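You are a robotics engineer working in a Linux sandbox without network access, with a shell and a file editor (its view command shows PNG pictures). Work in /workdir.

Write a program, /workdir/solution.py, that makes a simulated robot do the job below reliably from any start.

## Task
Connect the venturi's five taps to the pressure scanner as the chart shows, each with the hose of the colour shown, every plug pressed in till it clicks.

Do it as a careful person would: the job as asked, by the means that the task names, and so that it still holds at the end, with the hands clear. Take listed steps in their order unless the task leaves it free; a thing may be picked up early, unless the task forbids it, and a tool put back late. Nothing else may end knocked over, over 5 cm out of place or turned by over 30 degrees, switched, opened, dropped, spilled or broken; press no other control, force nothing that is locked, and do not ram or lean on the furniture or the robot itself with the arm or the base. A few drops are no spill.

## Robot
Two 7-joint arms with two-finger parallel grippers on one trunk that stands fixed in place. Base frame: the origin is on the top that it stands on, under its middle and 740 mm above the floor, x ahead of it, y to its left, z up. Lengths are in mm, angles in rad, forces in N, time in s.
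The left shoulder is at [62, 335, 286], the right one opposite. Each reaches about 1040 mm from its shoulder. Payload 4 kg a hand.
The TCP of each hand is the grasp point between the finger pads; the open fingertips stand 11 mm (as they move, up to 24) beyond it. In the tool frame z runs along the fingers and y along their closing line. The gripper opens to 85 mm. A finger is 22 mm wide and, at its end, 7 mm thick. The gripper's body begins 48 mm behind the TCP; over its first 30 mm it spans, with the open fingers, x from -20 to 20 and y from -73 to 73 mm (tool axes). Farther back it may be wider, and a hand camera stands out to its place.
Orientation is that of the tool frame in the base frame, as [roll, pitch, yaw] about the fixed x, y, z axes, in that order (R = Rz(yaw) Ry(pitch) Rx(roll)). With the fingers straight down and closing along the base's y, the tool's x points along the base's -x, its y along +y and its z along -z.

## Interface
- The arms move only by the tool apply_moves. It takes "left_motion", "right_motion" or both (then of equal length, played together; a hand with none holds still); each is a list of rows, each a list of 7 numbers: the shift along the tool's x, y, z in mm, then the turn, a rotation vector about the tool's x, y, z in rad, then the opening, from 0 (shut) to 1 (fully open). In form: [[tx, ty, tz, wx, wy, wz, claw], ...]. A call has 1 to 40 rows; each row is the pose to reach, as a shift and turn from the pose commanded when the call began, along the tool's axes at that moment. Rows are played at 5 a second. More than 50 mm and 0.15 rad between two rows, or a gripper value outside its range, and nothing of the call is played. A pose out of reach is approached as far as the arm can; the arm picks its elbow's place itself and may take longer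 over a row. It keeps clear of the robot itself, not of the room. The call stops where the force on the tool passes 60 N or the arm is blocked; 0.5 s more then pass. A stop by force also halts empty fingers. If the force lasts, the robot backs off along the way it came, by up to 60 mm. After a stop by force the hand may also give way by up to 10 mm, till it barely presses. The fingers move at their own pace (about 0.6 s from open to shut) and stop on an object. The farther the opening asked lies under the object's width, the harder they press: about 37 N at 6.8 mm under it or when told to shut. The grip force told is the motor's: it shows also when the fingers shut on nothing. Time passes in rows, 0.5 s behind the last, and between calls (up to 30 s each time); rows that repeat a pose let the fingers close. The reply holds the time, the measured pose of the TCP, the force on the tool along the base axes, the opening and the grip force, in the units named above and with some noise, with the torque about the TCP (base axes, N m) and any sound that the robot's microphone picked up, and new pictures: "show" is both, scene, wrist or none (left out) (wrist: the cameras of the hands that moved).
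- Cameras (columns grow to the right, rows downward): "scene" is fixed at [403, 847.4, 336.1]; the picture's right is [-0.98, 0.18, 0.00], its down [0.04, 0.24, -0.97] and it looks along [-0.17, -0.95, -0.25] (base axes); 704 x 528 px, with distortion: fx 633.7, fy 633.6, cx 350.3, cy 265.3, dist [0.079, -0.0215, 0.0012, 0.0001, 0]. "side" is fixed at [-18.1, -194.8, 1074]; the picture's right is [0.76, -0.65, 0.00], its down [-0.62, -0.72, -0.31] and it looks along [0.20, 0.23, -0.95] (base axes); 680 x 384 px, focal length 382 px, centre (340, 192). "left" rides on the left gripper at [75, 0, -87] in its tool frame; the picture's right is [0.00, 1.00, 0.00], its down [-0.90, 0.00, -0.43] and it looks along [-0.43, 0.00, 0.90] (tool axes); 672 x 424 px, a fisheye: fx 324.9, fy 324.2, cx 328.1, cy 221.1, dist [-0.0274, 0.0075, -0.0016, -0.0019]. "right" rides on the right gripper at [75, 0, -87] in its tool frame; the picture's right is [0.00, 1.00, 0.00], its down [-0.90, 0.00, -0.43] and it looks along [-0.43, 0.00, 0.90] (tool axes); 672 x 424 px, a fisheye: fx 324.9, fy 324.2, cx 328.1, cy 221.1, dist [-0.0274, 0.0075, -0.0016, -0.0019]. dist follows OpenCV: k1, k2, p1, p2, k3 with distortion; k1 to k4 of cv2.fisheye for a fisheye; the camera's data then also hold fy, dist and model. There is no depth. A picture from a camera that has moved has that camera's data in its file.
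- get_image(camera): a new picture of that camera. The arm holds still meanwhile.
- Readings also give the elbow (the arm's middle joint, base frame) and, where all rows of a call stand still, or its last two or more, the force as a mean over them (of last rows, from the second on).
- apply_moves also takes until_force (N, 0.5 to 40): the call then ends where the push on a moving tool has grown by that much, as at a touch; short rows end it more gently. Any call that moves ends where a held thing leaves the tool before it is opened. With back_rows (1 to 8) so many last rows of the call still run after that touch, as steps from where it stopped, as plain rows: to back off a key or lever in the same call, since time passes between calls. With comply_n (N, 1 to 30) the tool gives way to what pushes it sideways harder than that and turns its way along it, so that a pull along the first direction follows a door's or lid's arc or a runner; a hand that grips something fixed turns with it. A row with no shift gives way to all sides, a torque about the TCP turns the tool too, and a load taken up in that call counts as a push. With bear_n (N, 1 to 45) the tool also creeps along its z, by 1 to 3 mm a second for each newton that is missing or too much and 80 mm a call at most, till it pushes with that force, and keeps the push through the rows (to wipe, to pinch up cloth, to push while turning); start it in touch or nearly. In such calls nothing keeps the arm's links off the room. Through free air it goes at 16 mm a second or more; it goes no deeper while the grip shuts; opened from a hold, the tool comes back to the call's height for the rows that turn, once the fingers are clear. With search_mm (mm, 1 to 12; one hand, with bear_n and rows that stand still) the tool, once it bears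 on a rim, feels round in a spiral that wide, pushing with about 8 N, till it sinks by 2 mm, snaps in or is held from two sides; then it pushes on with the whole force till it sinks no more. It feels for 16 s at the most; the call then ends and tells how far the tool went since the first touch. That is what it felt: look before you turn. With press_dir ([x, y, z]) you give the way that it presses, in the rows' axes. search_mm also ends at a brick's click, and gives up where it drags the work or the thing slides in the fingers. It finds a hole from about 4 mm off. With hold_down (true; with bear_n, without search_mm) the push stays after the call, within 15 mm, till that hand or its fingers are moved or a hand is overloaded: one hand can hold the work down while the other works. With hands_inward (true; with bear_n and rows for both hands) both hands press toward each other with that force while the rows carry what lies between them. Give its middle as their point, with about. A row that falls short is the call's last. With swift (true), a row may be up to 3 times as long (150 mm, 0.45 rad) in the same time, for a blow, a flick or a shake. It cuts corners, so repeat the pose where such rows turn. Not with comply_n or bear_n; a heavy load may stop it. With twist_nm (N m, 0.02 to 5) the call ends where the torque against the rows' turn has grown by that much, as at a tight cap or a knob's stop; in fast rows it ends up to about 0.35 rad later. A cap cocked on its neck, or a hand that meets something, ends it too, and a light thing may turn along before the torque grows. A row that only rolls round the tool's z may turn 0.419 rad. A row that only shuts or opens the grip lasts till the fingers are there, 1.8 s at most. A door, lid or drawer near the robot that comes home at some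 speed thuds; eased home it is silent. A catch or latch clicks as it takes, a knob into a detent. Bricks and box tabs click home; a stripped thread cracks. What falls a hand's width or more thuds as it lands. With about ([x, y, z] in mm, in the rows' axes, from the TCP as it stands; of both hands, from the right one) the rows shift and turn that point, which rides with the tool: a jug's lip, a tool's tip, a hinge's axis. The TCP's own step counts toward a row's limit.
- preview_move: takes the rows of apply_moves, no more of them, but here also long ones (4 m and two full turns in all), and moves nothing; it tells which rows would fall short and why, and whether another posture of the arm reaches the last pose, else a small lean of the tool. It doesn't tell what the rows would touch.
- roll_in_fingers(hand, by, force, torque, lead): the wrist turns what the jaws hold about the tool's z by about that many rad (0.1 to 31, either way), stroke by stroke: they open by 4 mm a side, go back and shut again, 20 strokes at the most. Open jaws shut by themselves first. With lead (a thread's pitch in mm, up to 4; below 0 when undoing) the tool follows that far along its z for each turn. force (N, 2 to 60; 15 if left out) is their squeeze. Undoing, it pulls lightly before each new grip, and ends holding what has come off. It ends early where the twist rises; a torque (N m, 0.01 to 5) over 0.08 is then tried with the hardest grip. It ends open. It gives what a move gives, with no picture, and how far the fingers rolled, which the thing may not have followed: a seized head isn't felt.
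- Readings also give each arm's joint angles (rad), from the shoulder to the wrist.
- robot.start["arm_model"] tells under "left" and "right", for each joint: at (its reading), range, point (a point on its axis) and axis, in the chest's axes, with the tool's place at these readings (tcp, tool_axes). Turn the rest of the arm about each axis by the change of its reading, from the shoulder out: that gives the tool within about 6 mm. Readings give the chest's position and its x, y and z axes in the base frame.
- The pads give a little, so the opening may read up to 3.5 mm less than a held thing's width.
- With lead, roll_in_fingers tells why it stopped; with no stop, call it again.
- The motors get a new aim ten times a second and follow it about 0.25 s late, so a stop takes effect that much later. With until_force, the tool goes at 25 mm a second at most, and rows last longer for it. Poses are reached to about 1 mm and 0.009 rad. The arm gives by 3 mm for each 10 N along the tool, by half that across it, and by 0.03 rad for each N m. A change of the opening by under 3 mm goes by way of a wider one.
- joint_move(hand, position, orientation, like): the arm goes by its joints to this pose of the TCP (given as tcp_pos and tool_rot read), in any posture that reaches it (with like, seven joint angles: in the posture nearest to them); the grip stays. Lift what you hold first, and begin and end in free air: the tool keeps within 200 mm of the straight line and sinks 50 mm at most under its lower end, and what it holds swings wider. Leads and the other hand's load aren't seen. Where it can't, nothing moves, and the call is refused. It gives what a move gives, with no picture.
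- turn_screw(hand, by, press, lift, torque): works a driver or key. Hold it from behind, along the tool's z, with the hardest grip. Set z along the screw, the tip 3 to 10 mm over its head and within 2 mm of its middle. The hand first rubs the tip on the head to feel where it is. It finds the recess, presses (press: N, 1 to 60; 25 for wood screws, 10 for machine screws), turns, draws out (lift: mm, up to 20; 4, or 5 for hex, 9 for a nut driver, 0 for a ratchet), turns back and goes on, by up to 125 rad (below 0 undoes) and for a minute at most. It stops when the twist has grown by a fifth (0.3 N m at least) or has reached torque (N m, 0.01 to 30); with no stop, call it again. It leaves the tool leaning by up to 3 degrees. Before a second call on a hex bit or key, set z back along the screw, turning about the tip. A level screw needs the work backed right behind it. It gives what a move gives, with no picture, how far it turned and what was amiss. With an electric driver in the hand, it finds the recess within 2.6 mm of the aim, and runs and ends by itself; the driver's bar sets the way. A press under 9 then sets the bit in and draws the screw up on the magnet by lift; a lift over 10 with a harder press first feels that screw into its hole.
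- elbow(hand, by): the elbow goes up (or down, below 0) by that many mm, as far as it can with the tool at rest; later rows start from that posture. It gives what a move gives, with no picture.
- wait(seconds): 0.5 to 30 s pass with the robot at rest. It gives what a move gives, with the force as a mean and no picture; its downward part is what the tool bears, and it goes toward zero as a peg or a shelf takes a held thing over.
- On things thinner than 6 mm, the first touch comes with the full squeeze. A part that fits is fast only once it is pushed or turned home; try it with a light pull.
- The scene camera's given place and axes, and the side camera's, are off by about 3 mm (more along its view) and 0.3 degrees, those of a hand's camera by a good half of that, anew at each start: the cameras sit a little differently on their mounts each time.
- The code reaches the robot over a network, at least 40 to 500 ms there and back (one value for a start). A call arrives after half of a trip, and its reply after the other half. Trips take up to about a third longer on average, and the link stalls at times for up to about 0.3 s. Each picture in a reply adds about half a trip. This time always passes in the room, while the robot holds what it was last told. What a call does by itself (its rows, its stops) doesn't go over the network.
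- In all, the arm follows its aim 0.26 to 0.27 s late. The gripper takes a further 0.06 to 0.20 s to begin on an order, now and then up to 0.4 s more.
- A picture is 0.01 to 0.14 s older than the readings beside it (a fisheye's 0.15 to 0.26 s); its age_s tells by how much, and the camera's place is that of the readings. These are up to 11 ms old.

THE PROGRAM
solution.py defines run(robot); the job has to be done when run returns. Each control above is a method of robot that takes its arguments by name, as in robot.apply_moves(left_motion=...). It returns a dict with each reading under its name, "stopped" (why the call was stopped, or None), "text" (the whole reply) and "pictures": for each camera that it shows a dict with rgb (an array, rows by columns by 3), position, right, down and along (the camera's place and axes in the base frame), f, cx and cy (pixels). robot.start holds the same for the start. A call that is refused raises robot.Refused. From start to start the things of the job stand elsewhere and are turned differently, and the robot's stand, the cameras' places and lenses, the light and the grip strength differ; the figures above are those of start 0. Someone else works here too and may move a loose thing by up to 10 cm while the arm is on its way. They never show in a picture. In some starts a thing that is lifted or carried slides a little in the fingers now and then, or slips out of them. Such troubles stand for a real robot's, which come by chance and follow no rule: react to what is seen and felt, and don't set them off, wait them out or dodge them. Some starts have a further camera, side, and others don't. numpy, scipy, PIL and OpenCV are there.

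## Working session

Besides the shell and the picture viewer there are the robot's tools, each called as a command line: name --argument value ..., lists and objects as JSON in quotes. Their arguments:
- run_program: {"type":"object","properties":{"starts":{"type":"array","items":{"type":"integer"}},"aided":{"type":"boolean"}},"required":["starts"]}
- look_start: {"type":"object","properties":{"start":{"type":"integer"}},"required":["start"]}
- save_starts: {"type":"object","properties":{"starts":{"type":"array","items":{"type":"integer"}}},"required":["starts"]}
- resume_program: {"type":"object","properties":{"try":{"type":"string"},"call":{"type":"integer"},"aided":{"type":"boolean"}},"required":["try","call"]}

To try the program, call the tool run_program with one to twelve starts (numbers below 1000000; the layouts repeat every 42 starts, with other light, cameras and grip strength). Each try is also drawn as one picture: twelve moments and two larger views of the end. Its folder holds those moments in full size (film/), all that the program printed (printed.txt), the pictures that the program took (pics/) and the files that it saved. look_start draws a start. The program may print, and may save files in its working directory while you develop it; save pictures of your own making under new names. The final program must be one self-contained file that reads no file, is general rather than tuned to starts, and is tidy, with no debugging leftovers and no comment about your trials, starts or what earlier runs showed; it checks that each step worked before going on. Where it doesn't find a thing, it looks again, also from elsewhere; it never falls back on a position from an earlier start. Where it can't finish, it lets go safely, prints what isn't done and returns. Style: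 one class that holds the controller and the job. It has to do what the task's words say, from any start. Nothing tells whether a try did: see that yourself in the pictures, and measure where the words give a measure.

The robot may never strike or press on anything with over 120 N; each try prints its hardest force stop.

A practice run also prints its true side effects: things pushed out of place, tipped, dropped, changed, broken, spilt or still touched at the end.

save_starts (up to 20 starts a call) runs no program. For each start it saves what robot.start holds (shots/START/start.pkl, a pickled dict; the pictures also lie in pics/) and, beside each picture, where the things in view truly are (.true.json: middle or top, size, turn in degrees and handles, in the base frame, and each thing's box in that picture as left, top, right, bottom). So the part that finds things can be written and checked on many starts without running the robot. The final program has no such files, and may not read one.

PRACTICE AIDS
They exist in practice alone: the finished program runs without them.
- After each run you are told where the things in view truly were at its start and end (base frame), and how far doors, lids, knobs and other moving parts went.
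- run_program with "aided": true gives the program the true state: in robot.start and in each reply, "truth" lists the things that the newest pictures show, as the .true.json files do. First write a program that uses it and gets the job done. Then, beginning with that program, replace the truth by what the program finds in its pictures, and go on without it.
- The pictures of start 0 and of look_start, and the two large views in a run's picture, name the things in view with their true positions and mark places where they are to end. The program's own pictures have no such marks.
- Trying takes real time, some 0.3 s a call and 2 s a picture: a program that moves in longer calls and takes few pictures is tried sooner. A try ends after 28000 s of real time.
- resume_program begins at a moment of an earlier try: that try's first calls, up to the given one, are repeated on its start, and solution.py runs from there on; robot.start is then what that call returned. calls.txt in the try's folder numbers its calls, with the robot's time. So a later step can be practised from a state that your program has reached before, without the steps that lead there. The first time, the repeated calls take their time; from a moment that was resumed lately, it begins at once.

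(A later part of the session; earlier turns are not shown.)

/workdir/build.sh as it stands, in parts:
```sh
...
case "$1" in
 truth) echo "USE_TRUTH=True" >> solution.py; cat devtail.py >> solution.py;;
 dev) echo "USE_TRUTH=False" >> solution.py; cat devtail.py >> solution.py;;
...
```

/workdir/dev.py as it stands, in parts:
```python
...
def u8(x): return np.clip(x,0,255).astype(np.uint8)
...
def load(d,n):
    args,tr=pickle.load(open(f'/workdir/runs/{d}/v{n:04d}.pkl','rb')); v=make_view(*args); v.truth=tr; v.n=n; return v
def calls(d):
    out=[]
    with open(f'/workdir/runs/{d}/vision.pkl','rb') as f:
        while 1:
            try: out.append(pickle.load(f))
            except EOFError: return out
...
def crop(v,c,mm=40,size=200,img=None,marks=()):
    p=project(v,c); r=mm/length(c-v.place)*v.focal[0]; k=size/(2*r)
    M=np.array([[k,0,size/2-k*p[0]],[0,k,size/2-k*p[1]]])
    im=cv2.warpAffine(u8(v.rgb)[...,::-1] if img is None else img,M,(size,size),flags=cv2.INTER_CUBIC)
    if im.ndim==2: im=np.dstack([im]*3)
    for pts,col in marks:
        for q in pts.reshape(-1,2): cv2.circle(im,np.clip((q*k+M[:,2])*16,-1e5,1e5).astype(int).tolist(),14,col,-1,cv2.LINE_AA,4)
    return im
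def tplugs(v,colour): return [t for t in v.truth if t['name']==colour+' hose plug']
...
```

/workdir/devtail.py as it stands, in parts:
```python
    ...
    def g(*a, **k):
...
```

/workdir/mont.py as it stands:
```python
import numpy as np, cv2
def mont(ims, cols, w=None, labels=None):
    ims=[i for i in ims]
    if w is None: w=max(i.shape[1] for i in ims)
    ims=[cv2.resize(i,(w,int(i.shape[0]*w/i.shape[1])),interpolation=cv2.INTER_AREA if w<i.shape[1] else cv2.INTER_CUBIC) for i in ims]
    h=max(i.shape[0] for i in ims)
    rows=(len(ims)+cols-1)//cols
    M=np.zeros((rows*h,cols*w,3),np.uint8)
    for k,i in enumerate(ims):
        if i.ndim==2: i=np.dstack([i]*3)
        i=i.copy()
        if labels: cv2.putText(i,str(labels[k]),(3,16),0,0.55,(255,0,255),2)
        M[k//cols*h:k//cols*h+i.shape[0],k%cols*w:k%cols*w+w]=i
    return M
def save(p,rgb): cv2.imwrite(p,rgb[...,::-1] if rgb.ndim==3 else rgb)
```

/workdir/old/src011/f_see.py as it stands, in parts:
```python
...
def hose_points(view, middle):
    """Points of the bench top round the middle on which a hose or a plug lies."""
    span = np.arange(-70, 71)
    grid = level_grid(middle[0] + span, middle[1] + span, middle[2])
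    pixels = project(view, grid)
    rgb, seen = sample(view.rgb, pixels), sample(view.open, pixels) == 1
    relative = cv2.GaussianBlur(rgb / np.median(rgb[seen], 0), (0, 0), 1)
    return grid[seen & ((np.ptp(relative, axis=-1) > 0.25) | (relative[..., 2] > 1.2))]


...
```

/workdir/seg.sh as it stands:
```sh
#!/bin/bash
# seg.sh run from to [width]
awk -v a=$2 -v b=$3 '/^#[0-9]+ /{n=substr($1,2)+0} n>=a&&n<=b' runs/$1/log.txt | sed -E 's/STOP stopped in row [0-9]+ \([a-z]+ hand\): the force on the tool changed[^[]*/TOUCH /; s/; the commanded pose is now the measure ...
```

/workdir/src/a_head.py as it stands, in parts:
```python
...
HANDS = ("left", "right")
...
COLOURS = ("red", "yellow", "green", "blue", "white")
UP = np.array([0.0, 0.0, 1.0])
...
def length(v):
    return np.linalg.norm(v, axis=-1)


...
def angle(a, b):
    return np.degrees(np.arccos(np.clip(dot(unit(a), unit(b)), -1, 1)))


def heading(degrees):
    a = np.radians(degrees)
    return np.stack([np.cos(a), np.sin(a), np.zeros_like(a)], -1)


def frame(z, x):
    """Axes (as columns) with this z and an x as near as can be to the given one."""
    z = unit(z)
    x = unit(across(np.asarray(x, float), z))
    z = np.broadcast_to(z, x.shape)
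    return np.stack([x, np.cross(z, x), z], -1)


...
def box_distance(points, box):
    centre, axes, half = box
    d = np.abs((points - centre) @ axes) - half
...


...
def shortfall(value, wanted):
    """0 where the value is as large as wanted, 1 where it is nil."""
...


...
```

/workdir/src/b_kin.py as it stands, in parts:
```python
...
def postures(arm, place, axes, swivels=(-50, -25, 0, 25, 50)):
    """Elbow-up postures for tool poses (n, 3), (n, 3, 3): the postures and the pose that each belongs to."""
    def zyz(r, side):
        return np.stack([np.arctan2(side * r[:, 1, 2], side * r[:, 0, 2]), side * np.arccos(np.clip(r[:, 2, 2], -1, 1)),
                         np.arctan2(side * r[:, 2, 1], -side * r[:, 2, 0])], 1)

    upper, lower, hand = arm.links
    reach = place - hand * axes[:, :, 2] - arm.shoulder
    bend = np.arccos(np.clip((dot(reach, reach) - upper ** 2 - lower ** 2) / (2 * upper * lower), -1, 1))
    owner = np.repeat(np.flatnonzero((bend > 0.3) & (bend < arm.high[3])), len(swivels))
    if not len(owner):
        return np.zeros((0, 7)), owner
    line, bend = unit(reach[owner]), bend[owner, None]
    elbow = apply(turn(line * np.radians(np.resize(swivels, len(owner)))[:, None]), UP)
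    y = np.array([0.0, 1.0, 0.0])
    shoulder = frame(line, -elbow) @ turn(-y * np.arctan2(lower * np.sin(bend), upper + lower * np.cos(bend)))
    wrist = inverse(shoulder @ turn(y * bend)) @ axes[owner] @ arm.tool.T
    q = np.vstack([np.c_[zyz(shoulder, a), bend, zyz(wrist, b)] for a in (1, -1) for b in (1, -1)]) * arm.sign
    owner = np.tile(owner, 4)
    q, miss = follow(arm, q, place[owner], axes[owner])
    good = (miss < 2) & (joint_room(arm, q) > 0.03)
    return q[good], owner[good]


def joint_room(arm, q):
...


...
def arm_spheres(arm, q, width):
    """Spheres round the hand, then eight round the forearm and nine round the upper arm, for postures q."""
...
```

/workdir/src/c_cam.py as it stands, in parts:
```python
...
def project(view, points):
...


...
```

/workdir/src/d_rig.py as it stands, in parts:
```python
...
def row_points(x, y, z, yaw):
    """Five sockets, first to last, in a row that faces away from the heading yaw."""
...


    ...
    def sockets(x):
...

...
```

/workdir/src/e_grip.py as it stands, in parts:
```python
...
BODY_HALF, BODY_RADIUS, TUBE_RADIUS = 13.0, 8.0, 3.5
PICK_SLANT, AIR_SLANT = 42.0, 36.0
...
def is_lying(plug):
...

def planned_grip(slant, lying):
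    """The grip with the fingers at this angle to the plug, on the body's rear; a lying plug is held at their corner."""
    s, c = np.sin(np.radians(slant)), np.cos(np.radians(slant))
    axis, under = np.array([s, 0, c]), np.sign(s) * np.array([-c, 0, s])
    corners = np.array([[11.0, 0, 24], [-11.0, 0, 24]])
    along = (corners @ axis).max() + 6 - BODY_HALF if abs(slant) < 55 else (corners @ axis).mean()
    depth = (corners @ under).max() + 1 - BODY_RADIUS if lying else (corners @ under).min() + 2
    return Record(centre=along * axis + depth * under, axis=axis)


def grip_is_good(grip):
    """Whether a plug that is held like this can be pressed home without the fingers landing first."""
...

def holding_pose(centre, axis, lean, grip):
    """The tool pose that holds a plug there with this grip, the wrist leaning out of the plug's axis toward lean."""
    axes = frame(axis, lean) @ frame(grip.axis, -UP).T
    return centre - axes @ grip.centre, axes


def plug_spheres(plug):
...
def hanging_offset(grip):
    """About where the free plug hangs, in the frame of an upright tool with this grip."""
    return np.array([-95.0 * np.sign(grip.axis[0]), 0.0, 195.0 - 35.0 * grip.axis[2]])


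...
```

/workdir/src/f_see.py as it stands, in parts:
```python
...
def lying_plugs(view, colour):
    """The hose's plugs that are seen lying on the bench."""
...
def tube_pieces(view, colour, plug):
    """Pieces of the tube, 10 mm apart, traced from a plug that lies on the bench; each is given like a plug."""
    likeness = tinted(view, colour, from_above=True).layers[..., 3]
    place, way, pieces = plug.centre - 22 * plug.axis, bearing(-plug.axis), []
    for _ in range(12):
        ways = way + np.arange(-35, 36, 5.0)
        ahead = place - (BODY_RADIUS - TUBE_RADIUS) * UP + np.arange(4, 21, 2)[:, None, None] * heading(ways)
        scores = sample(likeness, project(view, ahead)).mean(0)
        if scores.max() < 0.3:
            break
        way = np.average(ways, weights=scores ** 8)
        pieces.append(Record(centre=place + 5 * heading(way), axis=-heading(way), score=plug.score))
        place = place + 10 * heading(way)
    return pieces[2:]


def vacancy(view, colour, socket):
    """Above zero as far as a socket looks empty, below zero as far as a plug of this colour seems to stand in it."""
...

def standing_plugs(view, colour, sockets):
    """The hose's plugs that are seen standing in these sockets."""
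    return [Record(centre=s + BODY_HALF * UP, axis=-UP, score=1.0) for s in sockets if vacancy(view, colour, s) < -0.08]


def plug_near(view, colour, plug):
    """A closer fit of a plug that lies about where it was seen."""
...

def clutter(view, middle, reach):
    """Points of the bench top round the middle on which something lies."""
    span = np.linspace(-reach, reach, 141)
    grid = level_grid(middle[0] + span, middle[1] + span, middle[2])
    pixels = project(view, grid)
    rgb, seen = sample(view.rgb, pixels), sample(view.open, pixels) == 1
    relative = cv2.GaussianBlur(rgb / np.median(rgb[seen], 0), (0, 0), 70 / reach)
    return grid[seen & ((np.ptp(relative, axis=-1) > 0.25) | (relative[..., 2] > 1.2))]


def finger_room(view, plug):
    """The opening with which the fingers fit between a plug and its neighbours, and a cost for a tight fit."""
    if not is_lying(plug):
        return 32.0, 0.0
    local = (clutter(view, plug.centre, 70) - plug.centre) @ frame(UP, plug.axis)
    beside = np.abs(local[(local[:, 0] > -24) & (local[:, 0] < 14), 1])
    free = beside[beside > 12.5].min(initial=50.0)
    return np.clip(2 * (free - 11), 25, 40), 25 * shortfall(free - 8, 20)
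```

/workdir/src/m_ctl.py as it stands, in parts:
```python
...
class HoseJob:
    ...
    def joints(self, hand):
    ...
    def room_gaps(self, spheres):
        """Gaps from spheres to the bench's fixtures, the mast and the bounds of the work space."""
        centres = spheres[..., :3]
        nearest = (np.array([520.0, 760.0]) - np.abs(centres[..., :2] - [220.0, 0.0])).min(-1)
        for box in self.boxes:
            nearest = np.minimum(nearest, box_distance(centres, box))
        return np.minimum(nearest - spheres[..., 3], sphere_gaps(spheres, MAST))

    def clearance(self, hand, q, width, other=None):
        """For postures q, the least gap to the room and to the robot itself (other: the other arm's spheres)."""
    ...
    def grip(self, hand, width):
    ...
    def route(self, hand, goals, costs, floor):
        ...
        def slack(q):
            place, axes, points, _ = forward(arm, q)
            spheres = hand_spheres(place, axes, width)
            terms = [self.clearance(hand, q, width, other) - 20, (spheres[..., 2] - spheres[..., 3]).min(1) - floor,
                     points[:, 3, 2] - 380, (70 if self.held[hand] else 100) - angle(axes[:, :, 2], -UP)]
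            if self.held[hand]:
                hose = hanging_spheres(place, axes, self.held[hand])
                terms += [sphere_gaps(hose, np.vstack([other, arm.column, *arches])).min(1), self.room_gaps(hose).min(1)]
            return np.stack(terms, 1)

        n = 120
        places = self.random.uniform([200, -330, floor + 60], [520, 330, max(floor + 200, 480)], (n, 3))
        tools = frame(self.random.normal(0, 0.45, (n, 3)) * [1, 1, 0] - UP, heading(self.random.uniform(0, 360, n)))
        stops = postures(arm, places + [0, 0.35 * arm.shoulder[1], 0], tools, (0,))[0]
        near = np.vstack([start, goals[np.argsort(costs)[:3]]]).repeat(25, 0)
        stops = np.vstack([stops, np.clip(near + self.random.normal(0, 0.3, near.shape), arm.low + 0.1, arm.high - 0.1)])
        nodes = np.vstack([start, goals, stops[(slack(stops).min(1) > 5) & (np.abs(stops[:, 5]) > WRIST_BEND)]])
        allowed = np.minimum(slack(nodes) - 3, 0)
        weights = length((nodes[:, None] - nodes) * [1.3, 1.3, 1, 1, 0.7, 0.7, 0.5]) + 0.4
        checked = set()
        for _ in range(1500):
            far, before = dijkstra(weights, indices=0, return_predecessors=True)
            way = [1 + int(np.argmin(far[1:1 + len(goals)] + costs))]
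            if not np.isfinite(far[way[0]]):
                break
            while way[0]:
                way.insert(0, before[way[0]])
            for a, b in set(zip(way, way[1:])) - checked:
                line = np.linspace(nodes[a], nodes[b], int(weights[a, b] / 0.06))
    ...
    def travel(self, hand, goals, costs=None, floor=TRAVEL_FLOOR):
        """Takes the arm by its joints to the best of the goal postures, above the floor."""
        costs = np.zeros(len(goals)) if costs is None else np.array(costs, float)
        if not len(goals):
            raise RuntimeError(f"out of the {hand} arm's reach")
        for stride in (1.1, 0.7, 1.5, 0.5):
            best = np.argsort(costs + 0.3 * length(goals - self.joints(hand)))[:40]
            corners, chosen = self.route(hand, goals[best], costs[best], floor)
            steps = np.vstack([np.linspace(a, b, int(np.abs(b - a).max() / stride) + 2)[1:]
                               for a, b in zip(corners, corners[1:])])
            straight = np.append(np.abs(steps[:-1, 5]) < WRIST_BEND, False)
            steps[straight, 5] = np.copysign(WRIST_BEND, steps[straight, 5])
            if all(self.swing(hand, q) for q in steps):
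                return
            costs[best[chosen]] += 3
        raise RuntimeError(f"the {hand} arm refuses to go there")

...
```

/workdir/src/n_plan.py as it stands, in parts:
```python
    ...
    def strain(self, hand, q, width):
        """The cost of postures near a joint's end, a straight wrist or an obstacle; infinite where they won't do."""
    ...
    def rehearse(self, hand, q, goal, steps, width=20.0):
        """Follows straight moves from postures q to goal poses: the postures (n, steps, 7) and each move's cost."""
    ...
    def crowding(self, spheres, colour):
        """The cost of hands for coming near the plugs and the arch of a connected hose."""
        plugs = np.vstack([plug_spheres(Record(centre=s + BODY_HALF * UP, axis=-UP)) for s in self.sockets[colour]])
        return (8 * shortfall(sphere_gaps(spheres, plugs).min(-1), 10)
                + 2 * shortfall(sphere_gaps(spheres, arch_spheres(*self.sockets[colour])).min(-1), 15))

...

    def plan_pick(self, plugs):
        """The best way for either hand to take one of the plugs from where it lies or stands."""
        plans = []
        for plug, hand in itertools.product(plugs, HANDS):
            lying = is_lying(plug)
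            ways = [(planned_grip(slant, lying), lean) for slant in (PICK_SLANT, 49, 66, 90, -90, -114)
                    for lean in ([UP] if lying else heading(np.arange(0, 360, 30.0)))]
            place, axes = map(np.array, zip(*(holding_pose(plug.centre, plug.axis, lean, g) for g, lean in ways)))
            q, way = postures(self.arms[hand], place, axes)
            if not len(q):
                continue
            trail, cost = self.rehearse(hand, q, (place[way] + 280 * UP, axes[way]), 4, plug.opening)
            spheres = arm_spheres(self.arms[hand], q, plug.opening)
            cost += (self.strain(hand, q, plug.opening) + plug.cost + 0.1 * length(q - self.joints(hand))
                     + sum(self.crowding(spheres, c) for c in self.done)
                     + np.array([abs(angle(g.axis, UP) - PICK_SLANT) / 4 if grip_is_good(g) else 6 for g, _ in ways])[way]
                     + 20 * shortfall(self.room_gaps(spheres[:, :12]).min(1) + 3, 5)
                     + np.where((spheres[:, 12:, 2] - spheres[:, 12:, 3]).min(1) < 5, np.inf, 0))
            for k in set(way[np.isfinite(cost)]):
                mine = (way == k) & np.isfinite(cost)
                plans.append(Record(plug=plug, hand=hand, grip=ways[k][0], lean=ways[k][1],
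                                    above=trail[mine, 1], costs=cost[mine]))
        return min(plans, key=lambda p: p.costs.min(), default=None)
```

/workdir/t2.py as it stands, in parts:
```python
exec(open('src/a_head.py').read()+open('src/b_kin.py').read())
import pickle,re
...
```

```bash
cd /workdir && cat runs/011_start2/printed.txt | head; cat runs/011_start4/printed.txt | head; ./seg.sh 011_start4 238 282 130 | grep -v ' = '
```

```text
#238 519s apply l [378.2 278.2 84.4] F[-3. -1. 8.] w15.6 {'bear_n': 16} ['the left tool went since the first touch: [0.6, -1.1, -5
#239 522s apply l [378.6 278.5 82. ] F[-3. 0. 0.] w15.6 {'until_force': 14} TOUCH ['heard: snap']
>> press_in [green right]
#241 524s apply r [235. 155.3 95.9] F[-0. 1. -0.] w15.7 
#242 527s apply r [236.9 154.7 85.7] F[-0. 1. 0.] w15.7 {'until_force': 6} TOUCH 
#243 540s apply r [237.4 154.4 77.9] F[ 0. 0. -0.] w15.7 {'bear_n': 16} STOP stopped in row 10 (right hand): it sank and bears aga
#244 542s apply l [378.4 278.5 82.1] F[-0. 0. -1.] w29.7 r [237.4 154.4 77.9] F[ 1. -0. -1.] w30.0 
#245 544s apply l [389.9 320.5 143.1] F[ 0. -1. -0.] w29.7 r [227.4 151.8 138.2] F[ 0. -1. 1.] w30.0 
>> withdraw []
#246 546s apply l [390.7 321.8 249.2] F[ 0. 0. -1.] w29.7 r [227.7 149.4 251.1] F[-0. 0. -1.] w30.0 
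#247 548s apply l [390.8 321.8 249.1] F[ 0. 1. -0.] w85.3 r [227.8 149.3 250.6] F[1. 1. 1.] w85.3 
>> pick [blue]
#248 550s joint l [329.9 512.1 380.4] F[-1. 0. 1.] w85.3 
#249 554s joint r [300.7 -63.8 317.4] F[ 0. -0. -0.] w85.3 
#250 558s joint r [ 240.5 -169.5 337.3] F[ 0. -0. -0.] w85.3 
#251 559s wait 
#253 562s joint r [ 339. -306.4 360.3] F[0. 0. 1.] w85.3 
#254 565s joint r [ 330. -511.6 380.3] F[ 0. -1. -0.] w85.3 
#255 568s joint l [458.8 259.1 382.8] F[ 0. 1. -1.] w85.3 
#256 571s joint l [ 486. -206. 164.5] F[-0. -1. -1.] w85.3 
#258 573s apply l [ 487.5 -208.3 85.9] F[ 0. -0. 0.] w85.3 
#260 575s apply l [ 486.2 -207.2 50.6] F[ 0. 0. -0.] w40.3 
#261 578s apply l [ 485.4 -206.6 24.4] F[ 0. 0. -0.] w40.3 {'until_force': 8} 
#262 579s apply l [ 485.4 -206.6 24.4] F[ 0. -0. -1.] w16.1 
#264 584s apply l [ 486.3 -206.7 304.7] F[-0. 0. -0.] w16.1 
>> take_other_end [blue left]
#266 590s joint l [ 469. -176.8 387.6] F[-0. 0. 0.] w16.1 
#267 593s joint l [ 448.1 -134.6 461.8] F[-0. 1. -1.] w16.1 
#268 596s joint l [ 301.2 -164.5 343.5] F[-0. 0. 0.] w16.1 
#269 598s joint l [ 147.2 -130.1 349.6] F[0. 1. 1.] w16.1 
#270 600s joint r [ 397. -339.3 266.8] F[ 0. -0. -1.] w85.3 
#271 603s joint r [ 346.7 -157.2 231.8] F[-1. 0. 0.] w85.3 
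#273 604s wait 
#275 608s apply l [ 163.1 -195.1 355.9] F[-0. -0. -1.] w16.1 
#277 609s wait 
#279 611s apply r [ 298.1 -139.7 212.6] F[ 2. 0. -1.] w85.3 
#281 613s apply r [ 254.9 -120.1 198. ] F[-1. 0. 0.] w85.3 
```

```bash
cd /workdir && python3 - <<'EOF'
import re
def sub(f,a,b,n=1):
    s=open('src/'+f).read()
    assert s.count(a)>=1,(f,a)
    assert n!=1 or s.count(a)==1,(f,a,s.count(a))
    open('src/'+f,'w').write(s.replace(a,b))
sub('b_kin.py','good = (miss < 2) & (joint_room(arm, q) > 0.03)','good = (miss < 2) & (joint_room(arm, q) > 0.03) & (np.abs(q[:, 2]) < 1.8)')
sub('m_ctl.py','nearest = (np.array([520.0, 760.0]) - np.abs(centres[..., :2] - [220.0, 0.0])).min(-1)','nearest = (np.array([475.0, 760.0]) - np.abs(centres[..., :2] - [175.0, 0.0])).min(-1)')
EOF
cat > ed.py <<'EOF'
def sub(f,a,b,n=1):
    f=f if '/' in f or f=='devtail.py' else 'src/'+f
    s=open(f).read()
    assert s.count(a)==n,(f,a,s.count(a))
    open(f,'w').write(s.replace(a,b))
EOF
cat > e9.py <<'EOF'
from dev import *
ims=[]
for d,n,col in (('011_start2',116,'white'),('011_start3',33,'red'),('011_start3',36,'red'),('011_start6',84,'white'),('011_start6',84,'green'),('011_start6',84,'yellow'),('011_start6',84,'blue')):
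    try: v=load(d,n)
    except Exception as e: print(e); continue
    for p in lying_plugs(v,col):
        T=tube_pieces(v,col,p)
        print(d,n,col,p.centre,p.score,len(T),[tuple(np.round(finger_room(v,t),1)) for t in T[:6]])
        pts=np.array([t.centre-4.5*UP for t in T]+[p.centre])
        ims.append(crop(v,p.centre-50*p.axis,100,320,marks=[(project(v,pts),(255,0,255))]))
cv2.imwrite('tmp/a.png',mont(ims,4))
EOF
python3 e9.py | sed 's/np.float64//g'
```

```text
011_start2 116 white [400.66 -60.56   7.91] 0.7244999 10 [((25.0), (15.0)), ((25.0), (14.9)), ((40.0), (0.0)), ((40.0), (0.0)), ((40.0), (0.0)), ((40.0), (0.0))]
011_start2 116 white [190.98  -3.5    7.94] 0.67851406 10 [((25.0), (8.1)), ((37.1), (0.0)), ((36.2), (0.0)), ((35.9), (0.0)), ((25.0), (14.9)), ((25.0), (14.6))]
011_start3 33 red [540.69 -46.62   7.95] 0.863826 10 [((25.0), (15.0)), ((25.0), (15.0)), ((25.0), (15.0)), ((25.0), (14.8)), ((25.0), (12.5)), ((25.6), (1.1))]
011_start3 33 red [330.76   5.98   7.96] 0.84937346 10 [((40.0), (0.0)), ((40.0), (0.0)), ((40.0), (0.0)), ((25.0), (14.1)), ((25.0), (14.9)), ((25.0), (14.7))]
011_start3 36 red [540.89 -45.64   7.95] 0.9176331 10 [((25.0), (14.9)), ((25.0), (15.0)), ((25.0), (15.0)), ((25.0), (14.9)), ((25.0), (10.0)), ((26.4), (0.9))]
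011_start3 36 red [331.15   6.83   7.93] 0.88134205 10 [((40.0), (0.0)), ((40.0), (0.0)), ((40.0), (0.0)), ((25.0), (14.2)), ((25.0), (14.9)), ((25.0), (14.6))]
011_start6 84 white [182.93 -84.87   7.93] 0.70810264 10 [((40.0), (0.0)), ((40.0), (0.0)), ((40.0), (0.0)), ((40.0), (0.0)), ((40.0), (0.0)), ((40.0), (0.0))]
011_start6 84 white [397.9  -62.07   7.93] 0.68468595 10 [((25.0), (14.6)), ((25.0), (14.1)), ((26.0), (1.0)), ((40.0), (0.0)), ((40.0), (0.0)), ((40.0), (0.0))]
011_start6 84 green [261.91  -6.82   7.96] 0.7383426 10 [((40.0), (0.0)), ((40.0), (0.0)), ((40.0), (0.0)), ((40.0), (0.0)), ((40.0), (0.0)), ((25.0), (14.0))]
011_start6 84 yellow [  88.47 -260.36    7.97] 0.7968467 10 [((40.0), (0.0)), ((40.0), (0.0)), ((40.0), (0.0)), ((40.0), (0.0)), ((40.0), (0.0)), ((40.0), (0.0))]
011_start6 84 yellow [ 303.04 -292.31    7.97] 0.75147444 10 [((40.0), (0.0)), ((40.0), (0.0)), ((40.0), (0.0)), ((40.0), (0.0)), ((40.0), (0.0)), ((40.0), (0.0))]
011_start6 84 blue [ 222.44 -234.34    7.97] 0.90308976 10 [((40.0), (0.0)), ((40.0), (0.0)), ((40.0), (0.0)), ((40.0), (0.0)), ((40.0), (0.0)), ((25.0), (14.4))]
011_start6 84 blue [  37.13 -121.88    7.98] 0.78199935 10 [((40.0), (0.0)), ((40.0), (0.0)), ((40.0), (0.0)), ((40.0), (0.0)), ((40.0), (0.0)), ((40.0), (0.0))]
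```

View /workdir/tmp/a.png

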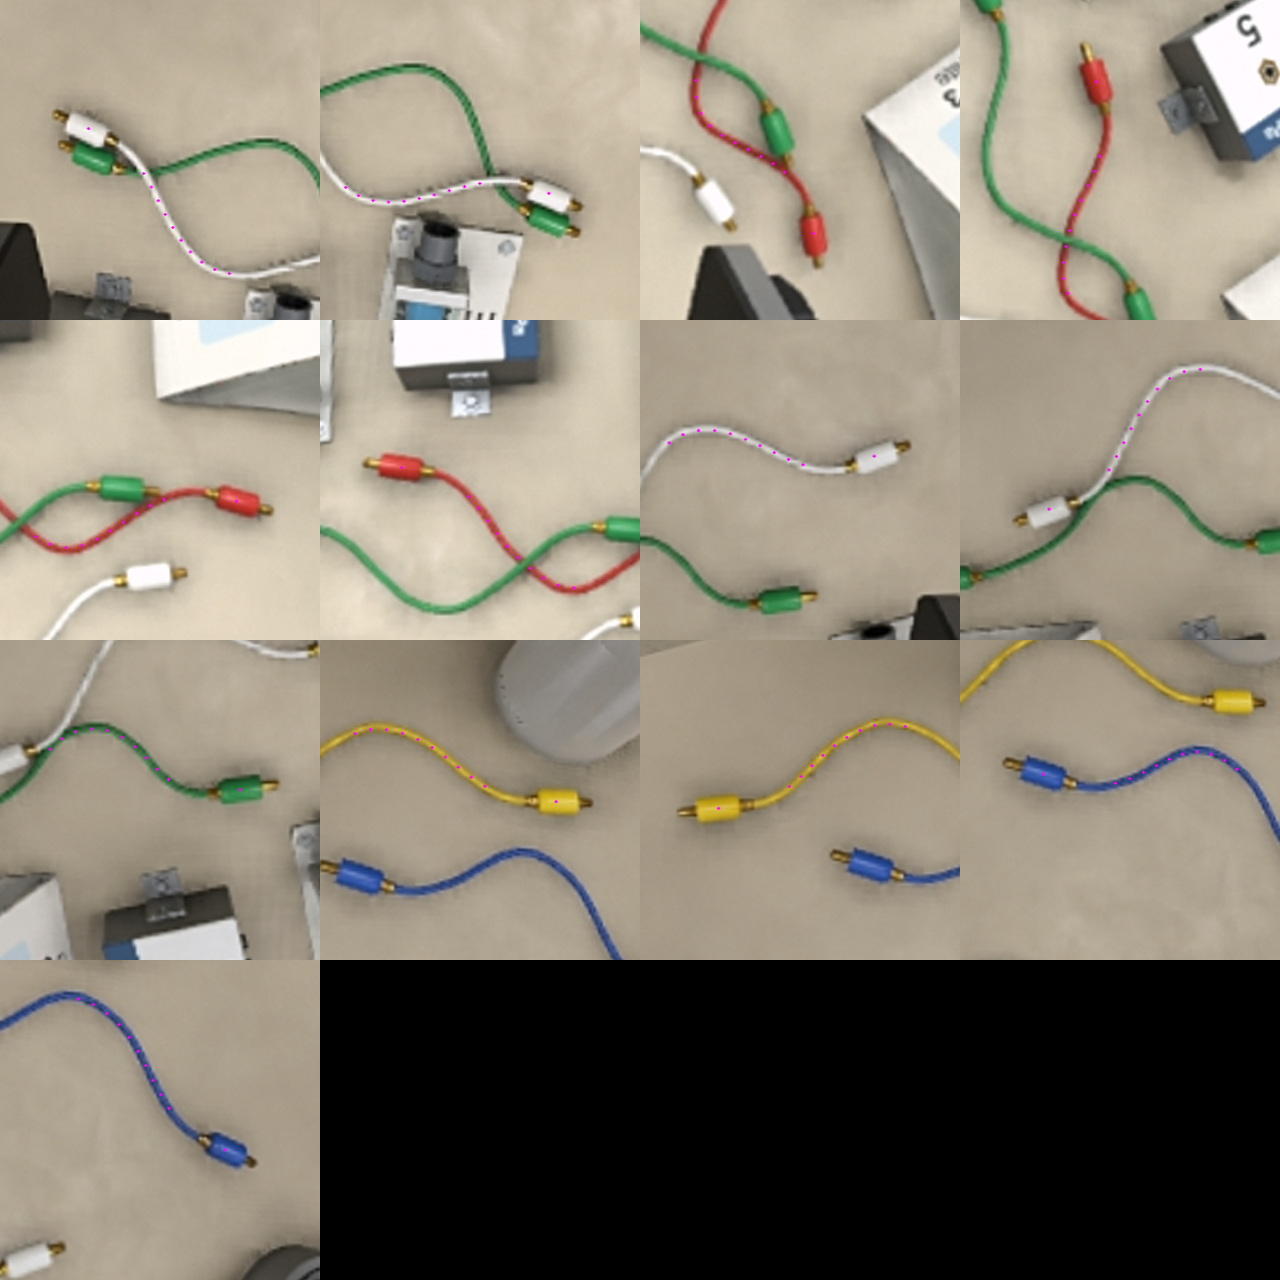

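```bash
cd /workdir && cat > e10.py <<'EOF'
from dev import *
ims=[]
for d,n in (('011_start6',66),('011_start6',71),('011_start3',467),('011_start0',76)):
    try: v=load(d,n)
    except Exception as e: print(e); continue
    ims.append(u8(v.rgb)[...,::-1])
    for t in v.truth:
        if t['name']=='red pressure hose':
            k=np.array(t['corners'],float); p,R,_=v.tools['left']
            print(d,n,'\n',np.c_[k,(k-p)@R].round(0))
cv2.imwrite('tmp/a.png',mont(ims,2))
EOF
python3 e10.py
```

```text
011_start6 66 
 [[324. 274. 139.  19. 117. -47.]
 [205. 320. 114.  -6.  -0.   4.]
 [206. 318. 119.  -9.   2.  -0.]
 [325. 265. 111.  30. 124. -21.]]
011_start6 71 
 [[326. 283. 147.  -2. 109. -85.]
 [207. 319.  83.  -6.   0.   4.]
 [207. 319.  83.  -6.   0.   4.]
 [325. 265. 111.   8. 122. -48.]]
011_start3 467 
 [[371. 278. 138. -21. 121. -54.]
 [255. 320.  83.  -7.   0.   4.]
 [255. 320.  83.  -7.   0.   4.]
 [373. 266. 112. -13. 129. -28.]]
[Errno 2] No such file or directory: '/workdir/runs/011_start0/v0076.pkl'
```

View /workdir/tmp/a.png

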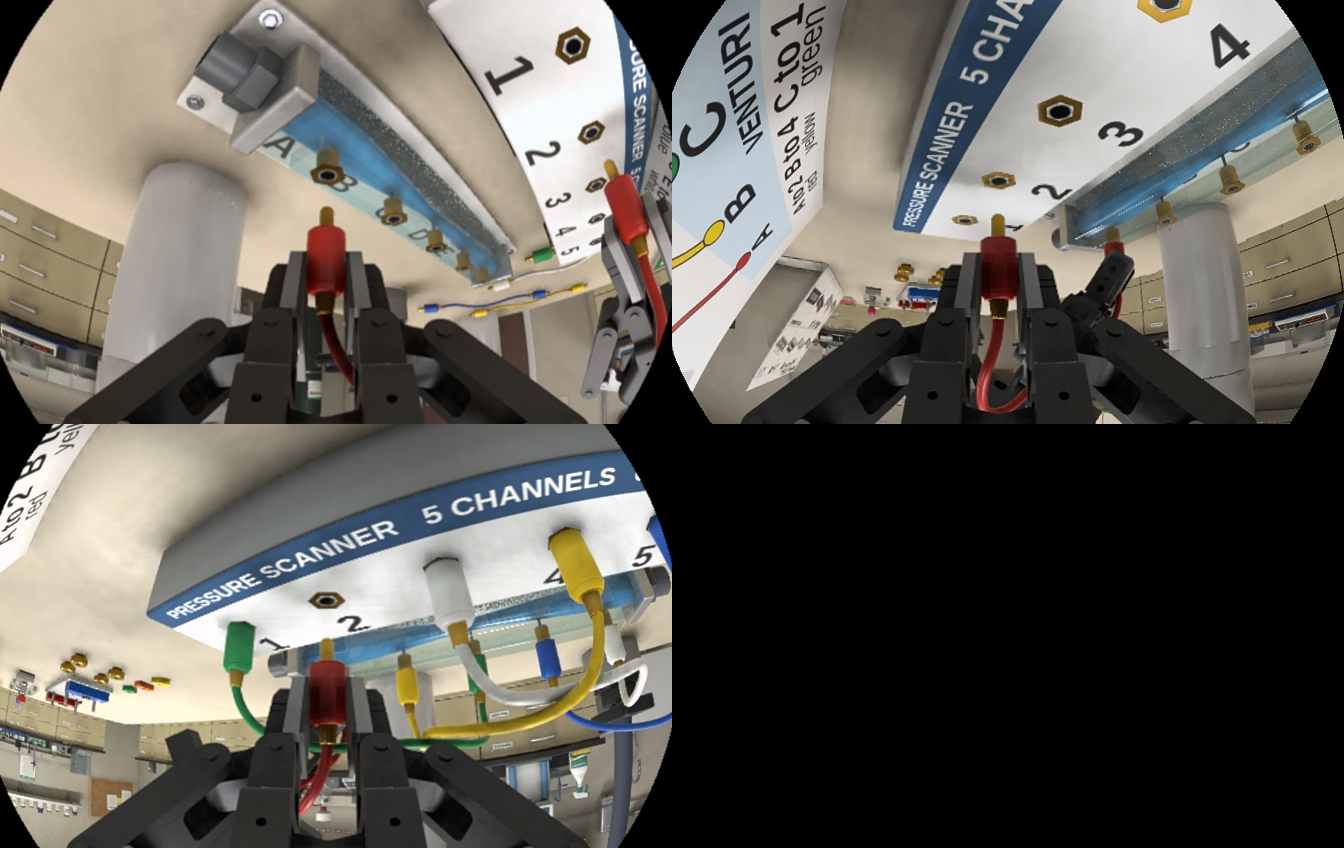

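```bash
cd /workdir && python3 - <<'EOF'
from ed import sub
# ---- grips
sub('e_grip.py','''def holding_pose(''','''def by_tube(grip):
    """Whether the fingers are on the tube, some way from the plug."""
    return abs(grip.centre[0]) > 25


def holding_pose(''')
sub('e_grip.py','''    return np.array([-95.0 * np.sign(grip.axis[0]), 0.0, 195.0 - 35.0 * grip.axis[2]])''',
'''    beyond = length(grip.centre[:2]) * by_tube(grip)
    return np.array([(0.3 * beyond - 95) * np.sign(grip.axis[0]), 0, 195 - 35 * grip.axis[2] - 0.9 * beyond])''')
# ---- seeing
sub('f_see.py','for _ in range(12):\n        ways','for _ in range(7):\n        ways')
sub('f_see.py','pieces.append(Record(centre=place + 5 * heading(way), axis=-heading(way), score=plug.score))','pieces.append(Record(centre=place + 5 * heading(way), axis=-heading(way)))')
s=open('src/f_see.py').read()
s=s[:s.index('def finger_room')]+'''def handholds(view, colour, plug):
    """Where the hose can be taken at a plug that lies on the bench: the plug itself, then pieces of the tube.

    Each comes with the opening with which the fingers fit between it and its neighbours, and with a cost.
    """
    neighbours, found = clutter(view, plug.centre - 40 * plug.axis, 100), []
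    for index, part in enumerate([plug] + tube_pieces(view, colour, plug)):
        local = (neighbours - part.centre) @ frame(UP, part.axis)
        beside = np.abs(local[(local[:, 0] > (-14 if index else -24)) & (local[:, 0] < 14), 1])
        free = beside[beside > (9.5 if index else 12.5)].min(initial=50.0)
        cost = 25 * shortfall(free - 8, 20) + 30 * shortfall(plug.score, 0.75) + (3 + 0.5 * index if index else 0)
        found.append(Record(centre=part.centre, axis=part.axis, plug=plug, index=index, cost=cost,
                            opening=np.clip(2 * (free - 11), 25, 30 if index else 40)))
    return found
'''
open('src/f_see.py','w').write(s)
sub('f_see.py','''def standing_plugs(view, colour, sockets):
    """The hose's plugs that are seen standing in these sockets."""
    return [Record(centre=s + BODY_HALF * UP, axis=-UP, score=1.0) for s in sockets if vacancy(view, colour, s) < -0.08]


''','')
sub('f_see.py','''    span = np.linspace(-reach, reach, 141)''','''    span = np.arange(-100, 101)''')
sub('f_see.py','def clutter(view, middle, reach):','def clutter(view, middle):')
sub('f_see.py','(0, 0), 70 / reach)','(0, 0), 1)')
sub('f_see.py','plug.centre - 40 * plug.axis, 100)','plug.centre - 40 * plug.axis)')
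sub('e_grip.py','''def planned_grip(''','''def seated_plug(socket):
    """A plug that stands in a socket, with what a hand needs to know to take it."""
    return Record(centre=socket + BODY_HALF * UP, axis=-UP, index=0, opening=32.0, cost=0.0)


def planned_grip(''')
# ---- controller
sub('m_ctl.py','''            terms = [self.clearance(hand, q, width, other) - 20, (spheres[..., 2] - spheres[..., 3]).min(1) - floor,
''','''            terms = [self.clearance(hand, q, width, other) - 20, (spheres[..., 2] - spheres[..., 3]).min(1) - floor,
                     (box_distance(spheres[..., :3], self.boxes[0]) - spheres[..., 3]).min(1) - 70,
''')
sub('m_ctl.py','''0.7, 0.7, 0.5]) + 0.4
''','''0.7, 0.7, 0.5]) + 0.4
        weights += 0.5 * (nodes[:, None, 5] * nodes[:, 5] < 0)
''')
sub('m_ctl.py','for stride in (1.1, 0.7, 1.5, 0.5):','for stride in (1.0, 0.7, 1.3, 0.5) * 2:')
# ---- planning
sub('n_plan.py','plug_spheres(Record(centre=s + BODY_HALF * UP, axis=-UP))','plug_spheres(seated_plug(s))')
s=open('src/n_plan.py').read()
s=s[:s.index('    def plan_pick')]+'''    def plan_pick(self, holds):
        """The best way for either hand to take the hose by one of these handholds."""
        plans = []
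        for hold, hand in itertools.product(sorted(holds, key=lambda h: h.index), HANDS):
            if any(p.costs.min() < hold.cost for p in plans):
                continue
            lying = is_lying(hold)
            slants = (90, -90) if hold.index else (PICK_SLANT, 49) + lying * (66, 90, -90, -114)
            ways = [(planned_grip(slant, lying), lean) for slant in slants
                    for lean in ([UP] if lying else heading(np.arange(0, 360, 30.0)))]
            place, axes = map(np.array, zip(*(holding_pose(hold.centre, hold.axis, lean, g) for g, lean in ways)))
            q, way = postures(self.arms[hand], place, axes)
            if not len(q):
                continue
            trail, cost = self.rehearse(hand, q, (place[way] + 280 * UP, axes[way]), 4, hold.opening)
            spheres = arm_spheres(self.arms[hand], q, hold.opening)
            awkward = np.array([abs(angle(g.axis, UP) - PICK_SLANT) / 4 if grip_is_good(g) else 6 for g, _ in ways])
            cost += (self.strain(hand, q, hold.opening) + hold.cost + awkward[way] + 0.5 * (q[:, 5] < 0)
                     + 0.1 * length(q - self.joints(hand)) + sum(self.crowding(spheres, c) for c in self.done)
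                     + 20 * shortfall(self.room_gaps(spheres[:, :12]).min(1) + 3, 5)
                     + np.where((spheres[:, 12:, 2] - spheres[:, 12:, 3]).min(1) < 5, np.inf, 0))
            for k in set(way[np.isfinite(cost)]):
                mine = (way == k) & np.isfinite(cost)
                plans.append(Record(hold=hold, hand=hand, grip=ways[k][0], lean=ways[k][1],
                                    above=trail[mine, 1], costs=cost[mine]))
        return min(plans, key=lambda p: p.costs.min(), default=None)
'''
open('src/n_plan.py','w').write(s)
EOF
cat > e11.py <<'EOF'
from dev import *
import re
chart=dict(zip(COLOURS,[(0,1),(1,3),(2,0),(3,4),(4,2)]))
E={0:[],1:[]}
for d in sorted(glob.glob(f'runs/{sys.argv[1]}_start*')):
    log=open(d+'/log.txt').read(); d=d[5:]
    rows=[c for c in calls(d) if c[0]=='adjust_rows'][0][2][0]; T,P=(row_points(*r) for r in rows)
    for b in log.split('>> inspect')[1:]:
        ns=[int(n)+1 for n in re.findall(r'#(\d+) \d+s wait',b.split('>>')[0])]
        if len(ns)<3: continue
        V=[load(d,n) for n in ns]
        for col,(a,k) in chart.items():
            for w,s in (('tap',T[a]),('port',P[k])):
                dist=min([length(t['centre']-s-7*UP) for v in V for t in tplugs(v,col)],default=999)
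                E[int(dist<4)].append((d[9:],col,w,np.array([vacancy(v,col,s) for v in V]),dist))
for inn in (0,1):
    print('plugged' if inn else 'empty')
    L=sorted(E[inn],key=lambda e:e[3].mean()*(1-2*inn))
    for e in L[:12]: print(e[:3],e[3],round(e[3].mean(),3),round(e[4]))
EOF
python3 e11.py 011
```

```text
empty
('3', 'red', 'tap') [-0.04  0.29  0.14] 0.13 324
('3', 'red', 'port') [0.16 0.15 0.09] 0.134 222
('3', 'red', 'port') [0.17 0.17 0.1 ] 0.144 266
('3', 'red', 'tap') [-0.02  0.3   0.17] 0.15 220
('5', 'yellow', 'port') [0.28 0.32 0.05] 0.217 150
('5', 'yellow', 'tap') [0.11 0.32 0.4 ] 0.275 286
plugged
('7', 'white', 'port') [-0.05 -0.08 -0.16] -0.092 1
('10', 'white', 'port') [-0.05 -0.09 -0.16] -0.102 2
('5', 'white', 'port') [-0.13 -0.01 -0.16] -0.103 1
('11', 'green', 'tap') [-0.16 -0.13 -0.05] -0.113 0
('9', 'white', 'port') [-0.15 -0.1  -0.13] -0.126 1
('4', 'green', 'port') [ 0.   -0.19 -0.2 ] -0.126 1
('8', 'white', 'port') [-0.16 -0.06 -0.16] -0.127 0
('4', 'red', 'port') [-0.16 -0.2  -0.08] -0.146 1
('5', 'white', 'port') [-0.16 -0.13 -0.16] -0.149 1
('8', 'green', 'port') [-0.12 -0.16 -0.17] -0.151 2
('5', 'white', 'tap') [-0.15 -0.16 -0.15] -0.153 1
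('11', 'white', 'port') [-0.16 -0.16 -0.14] -0.154 1
```

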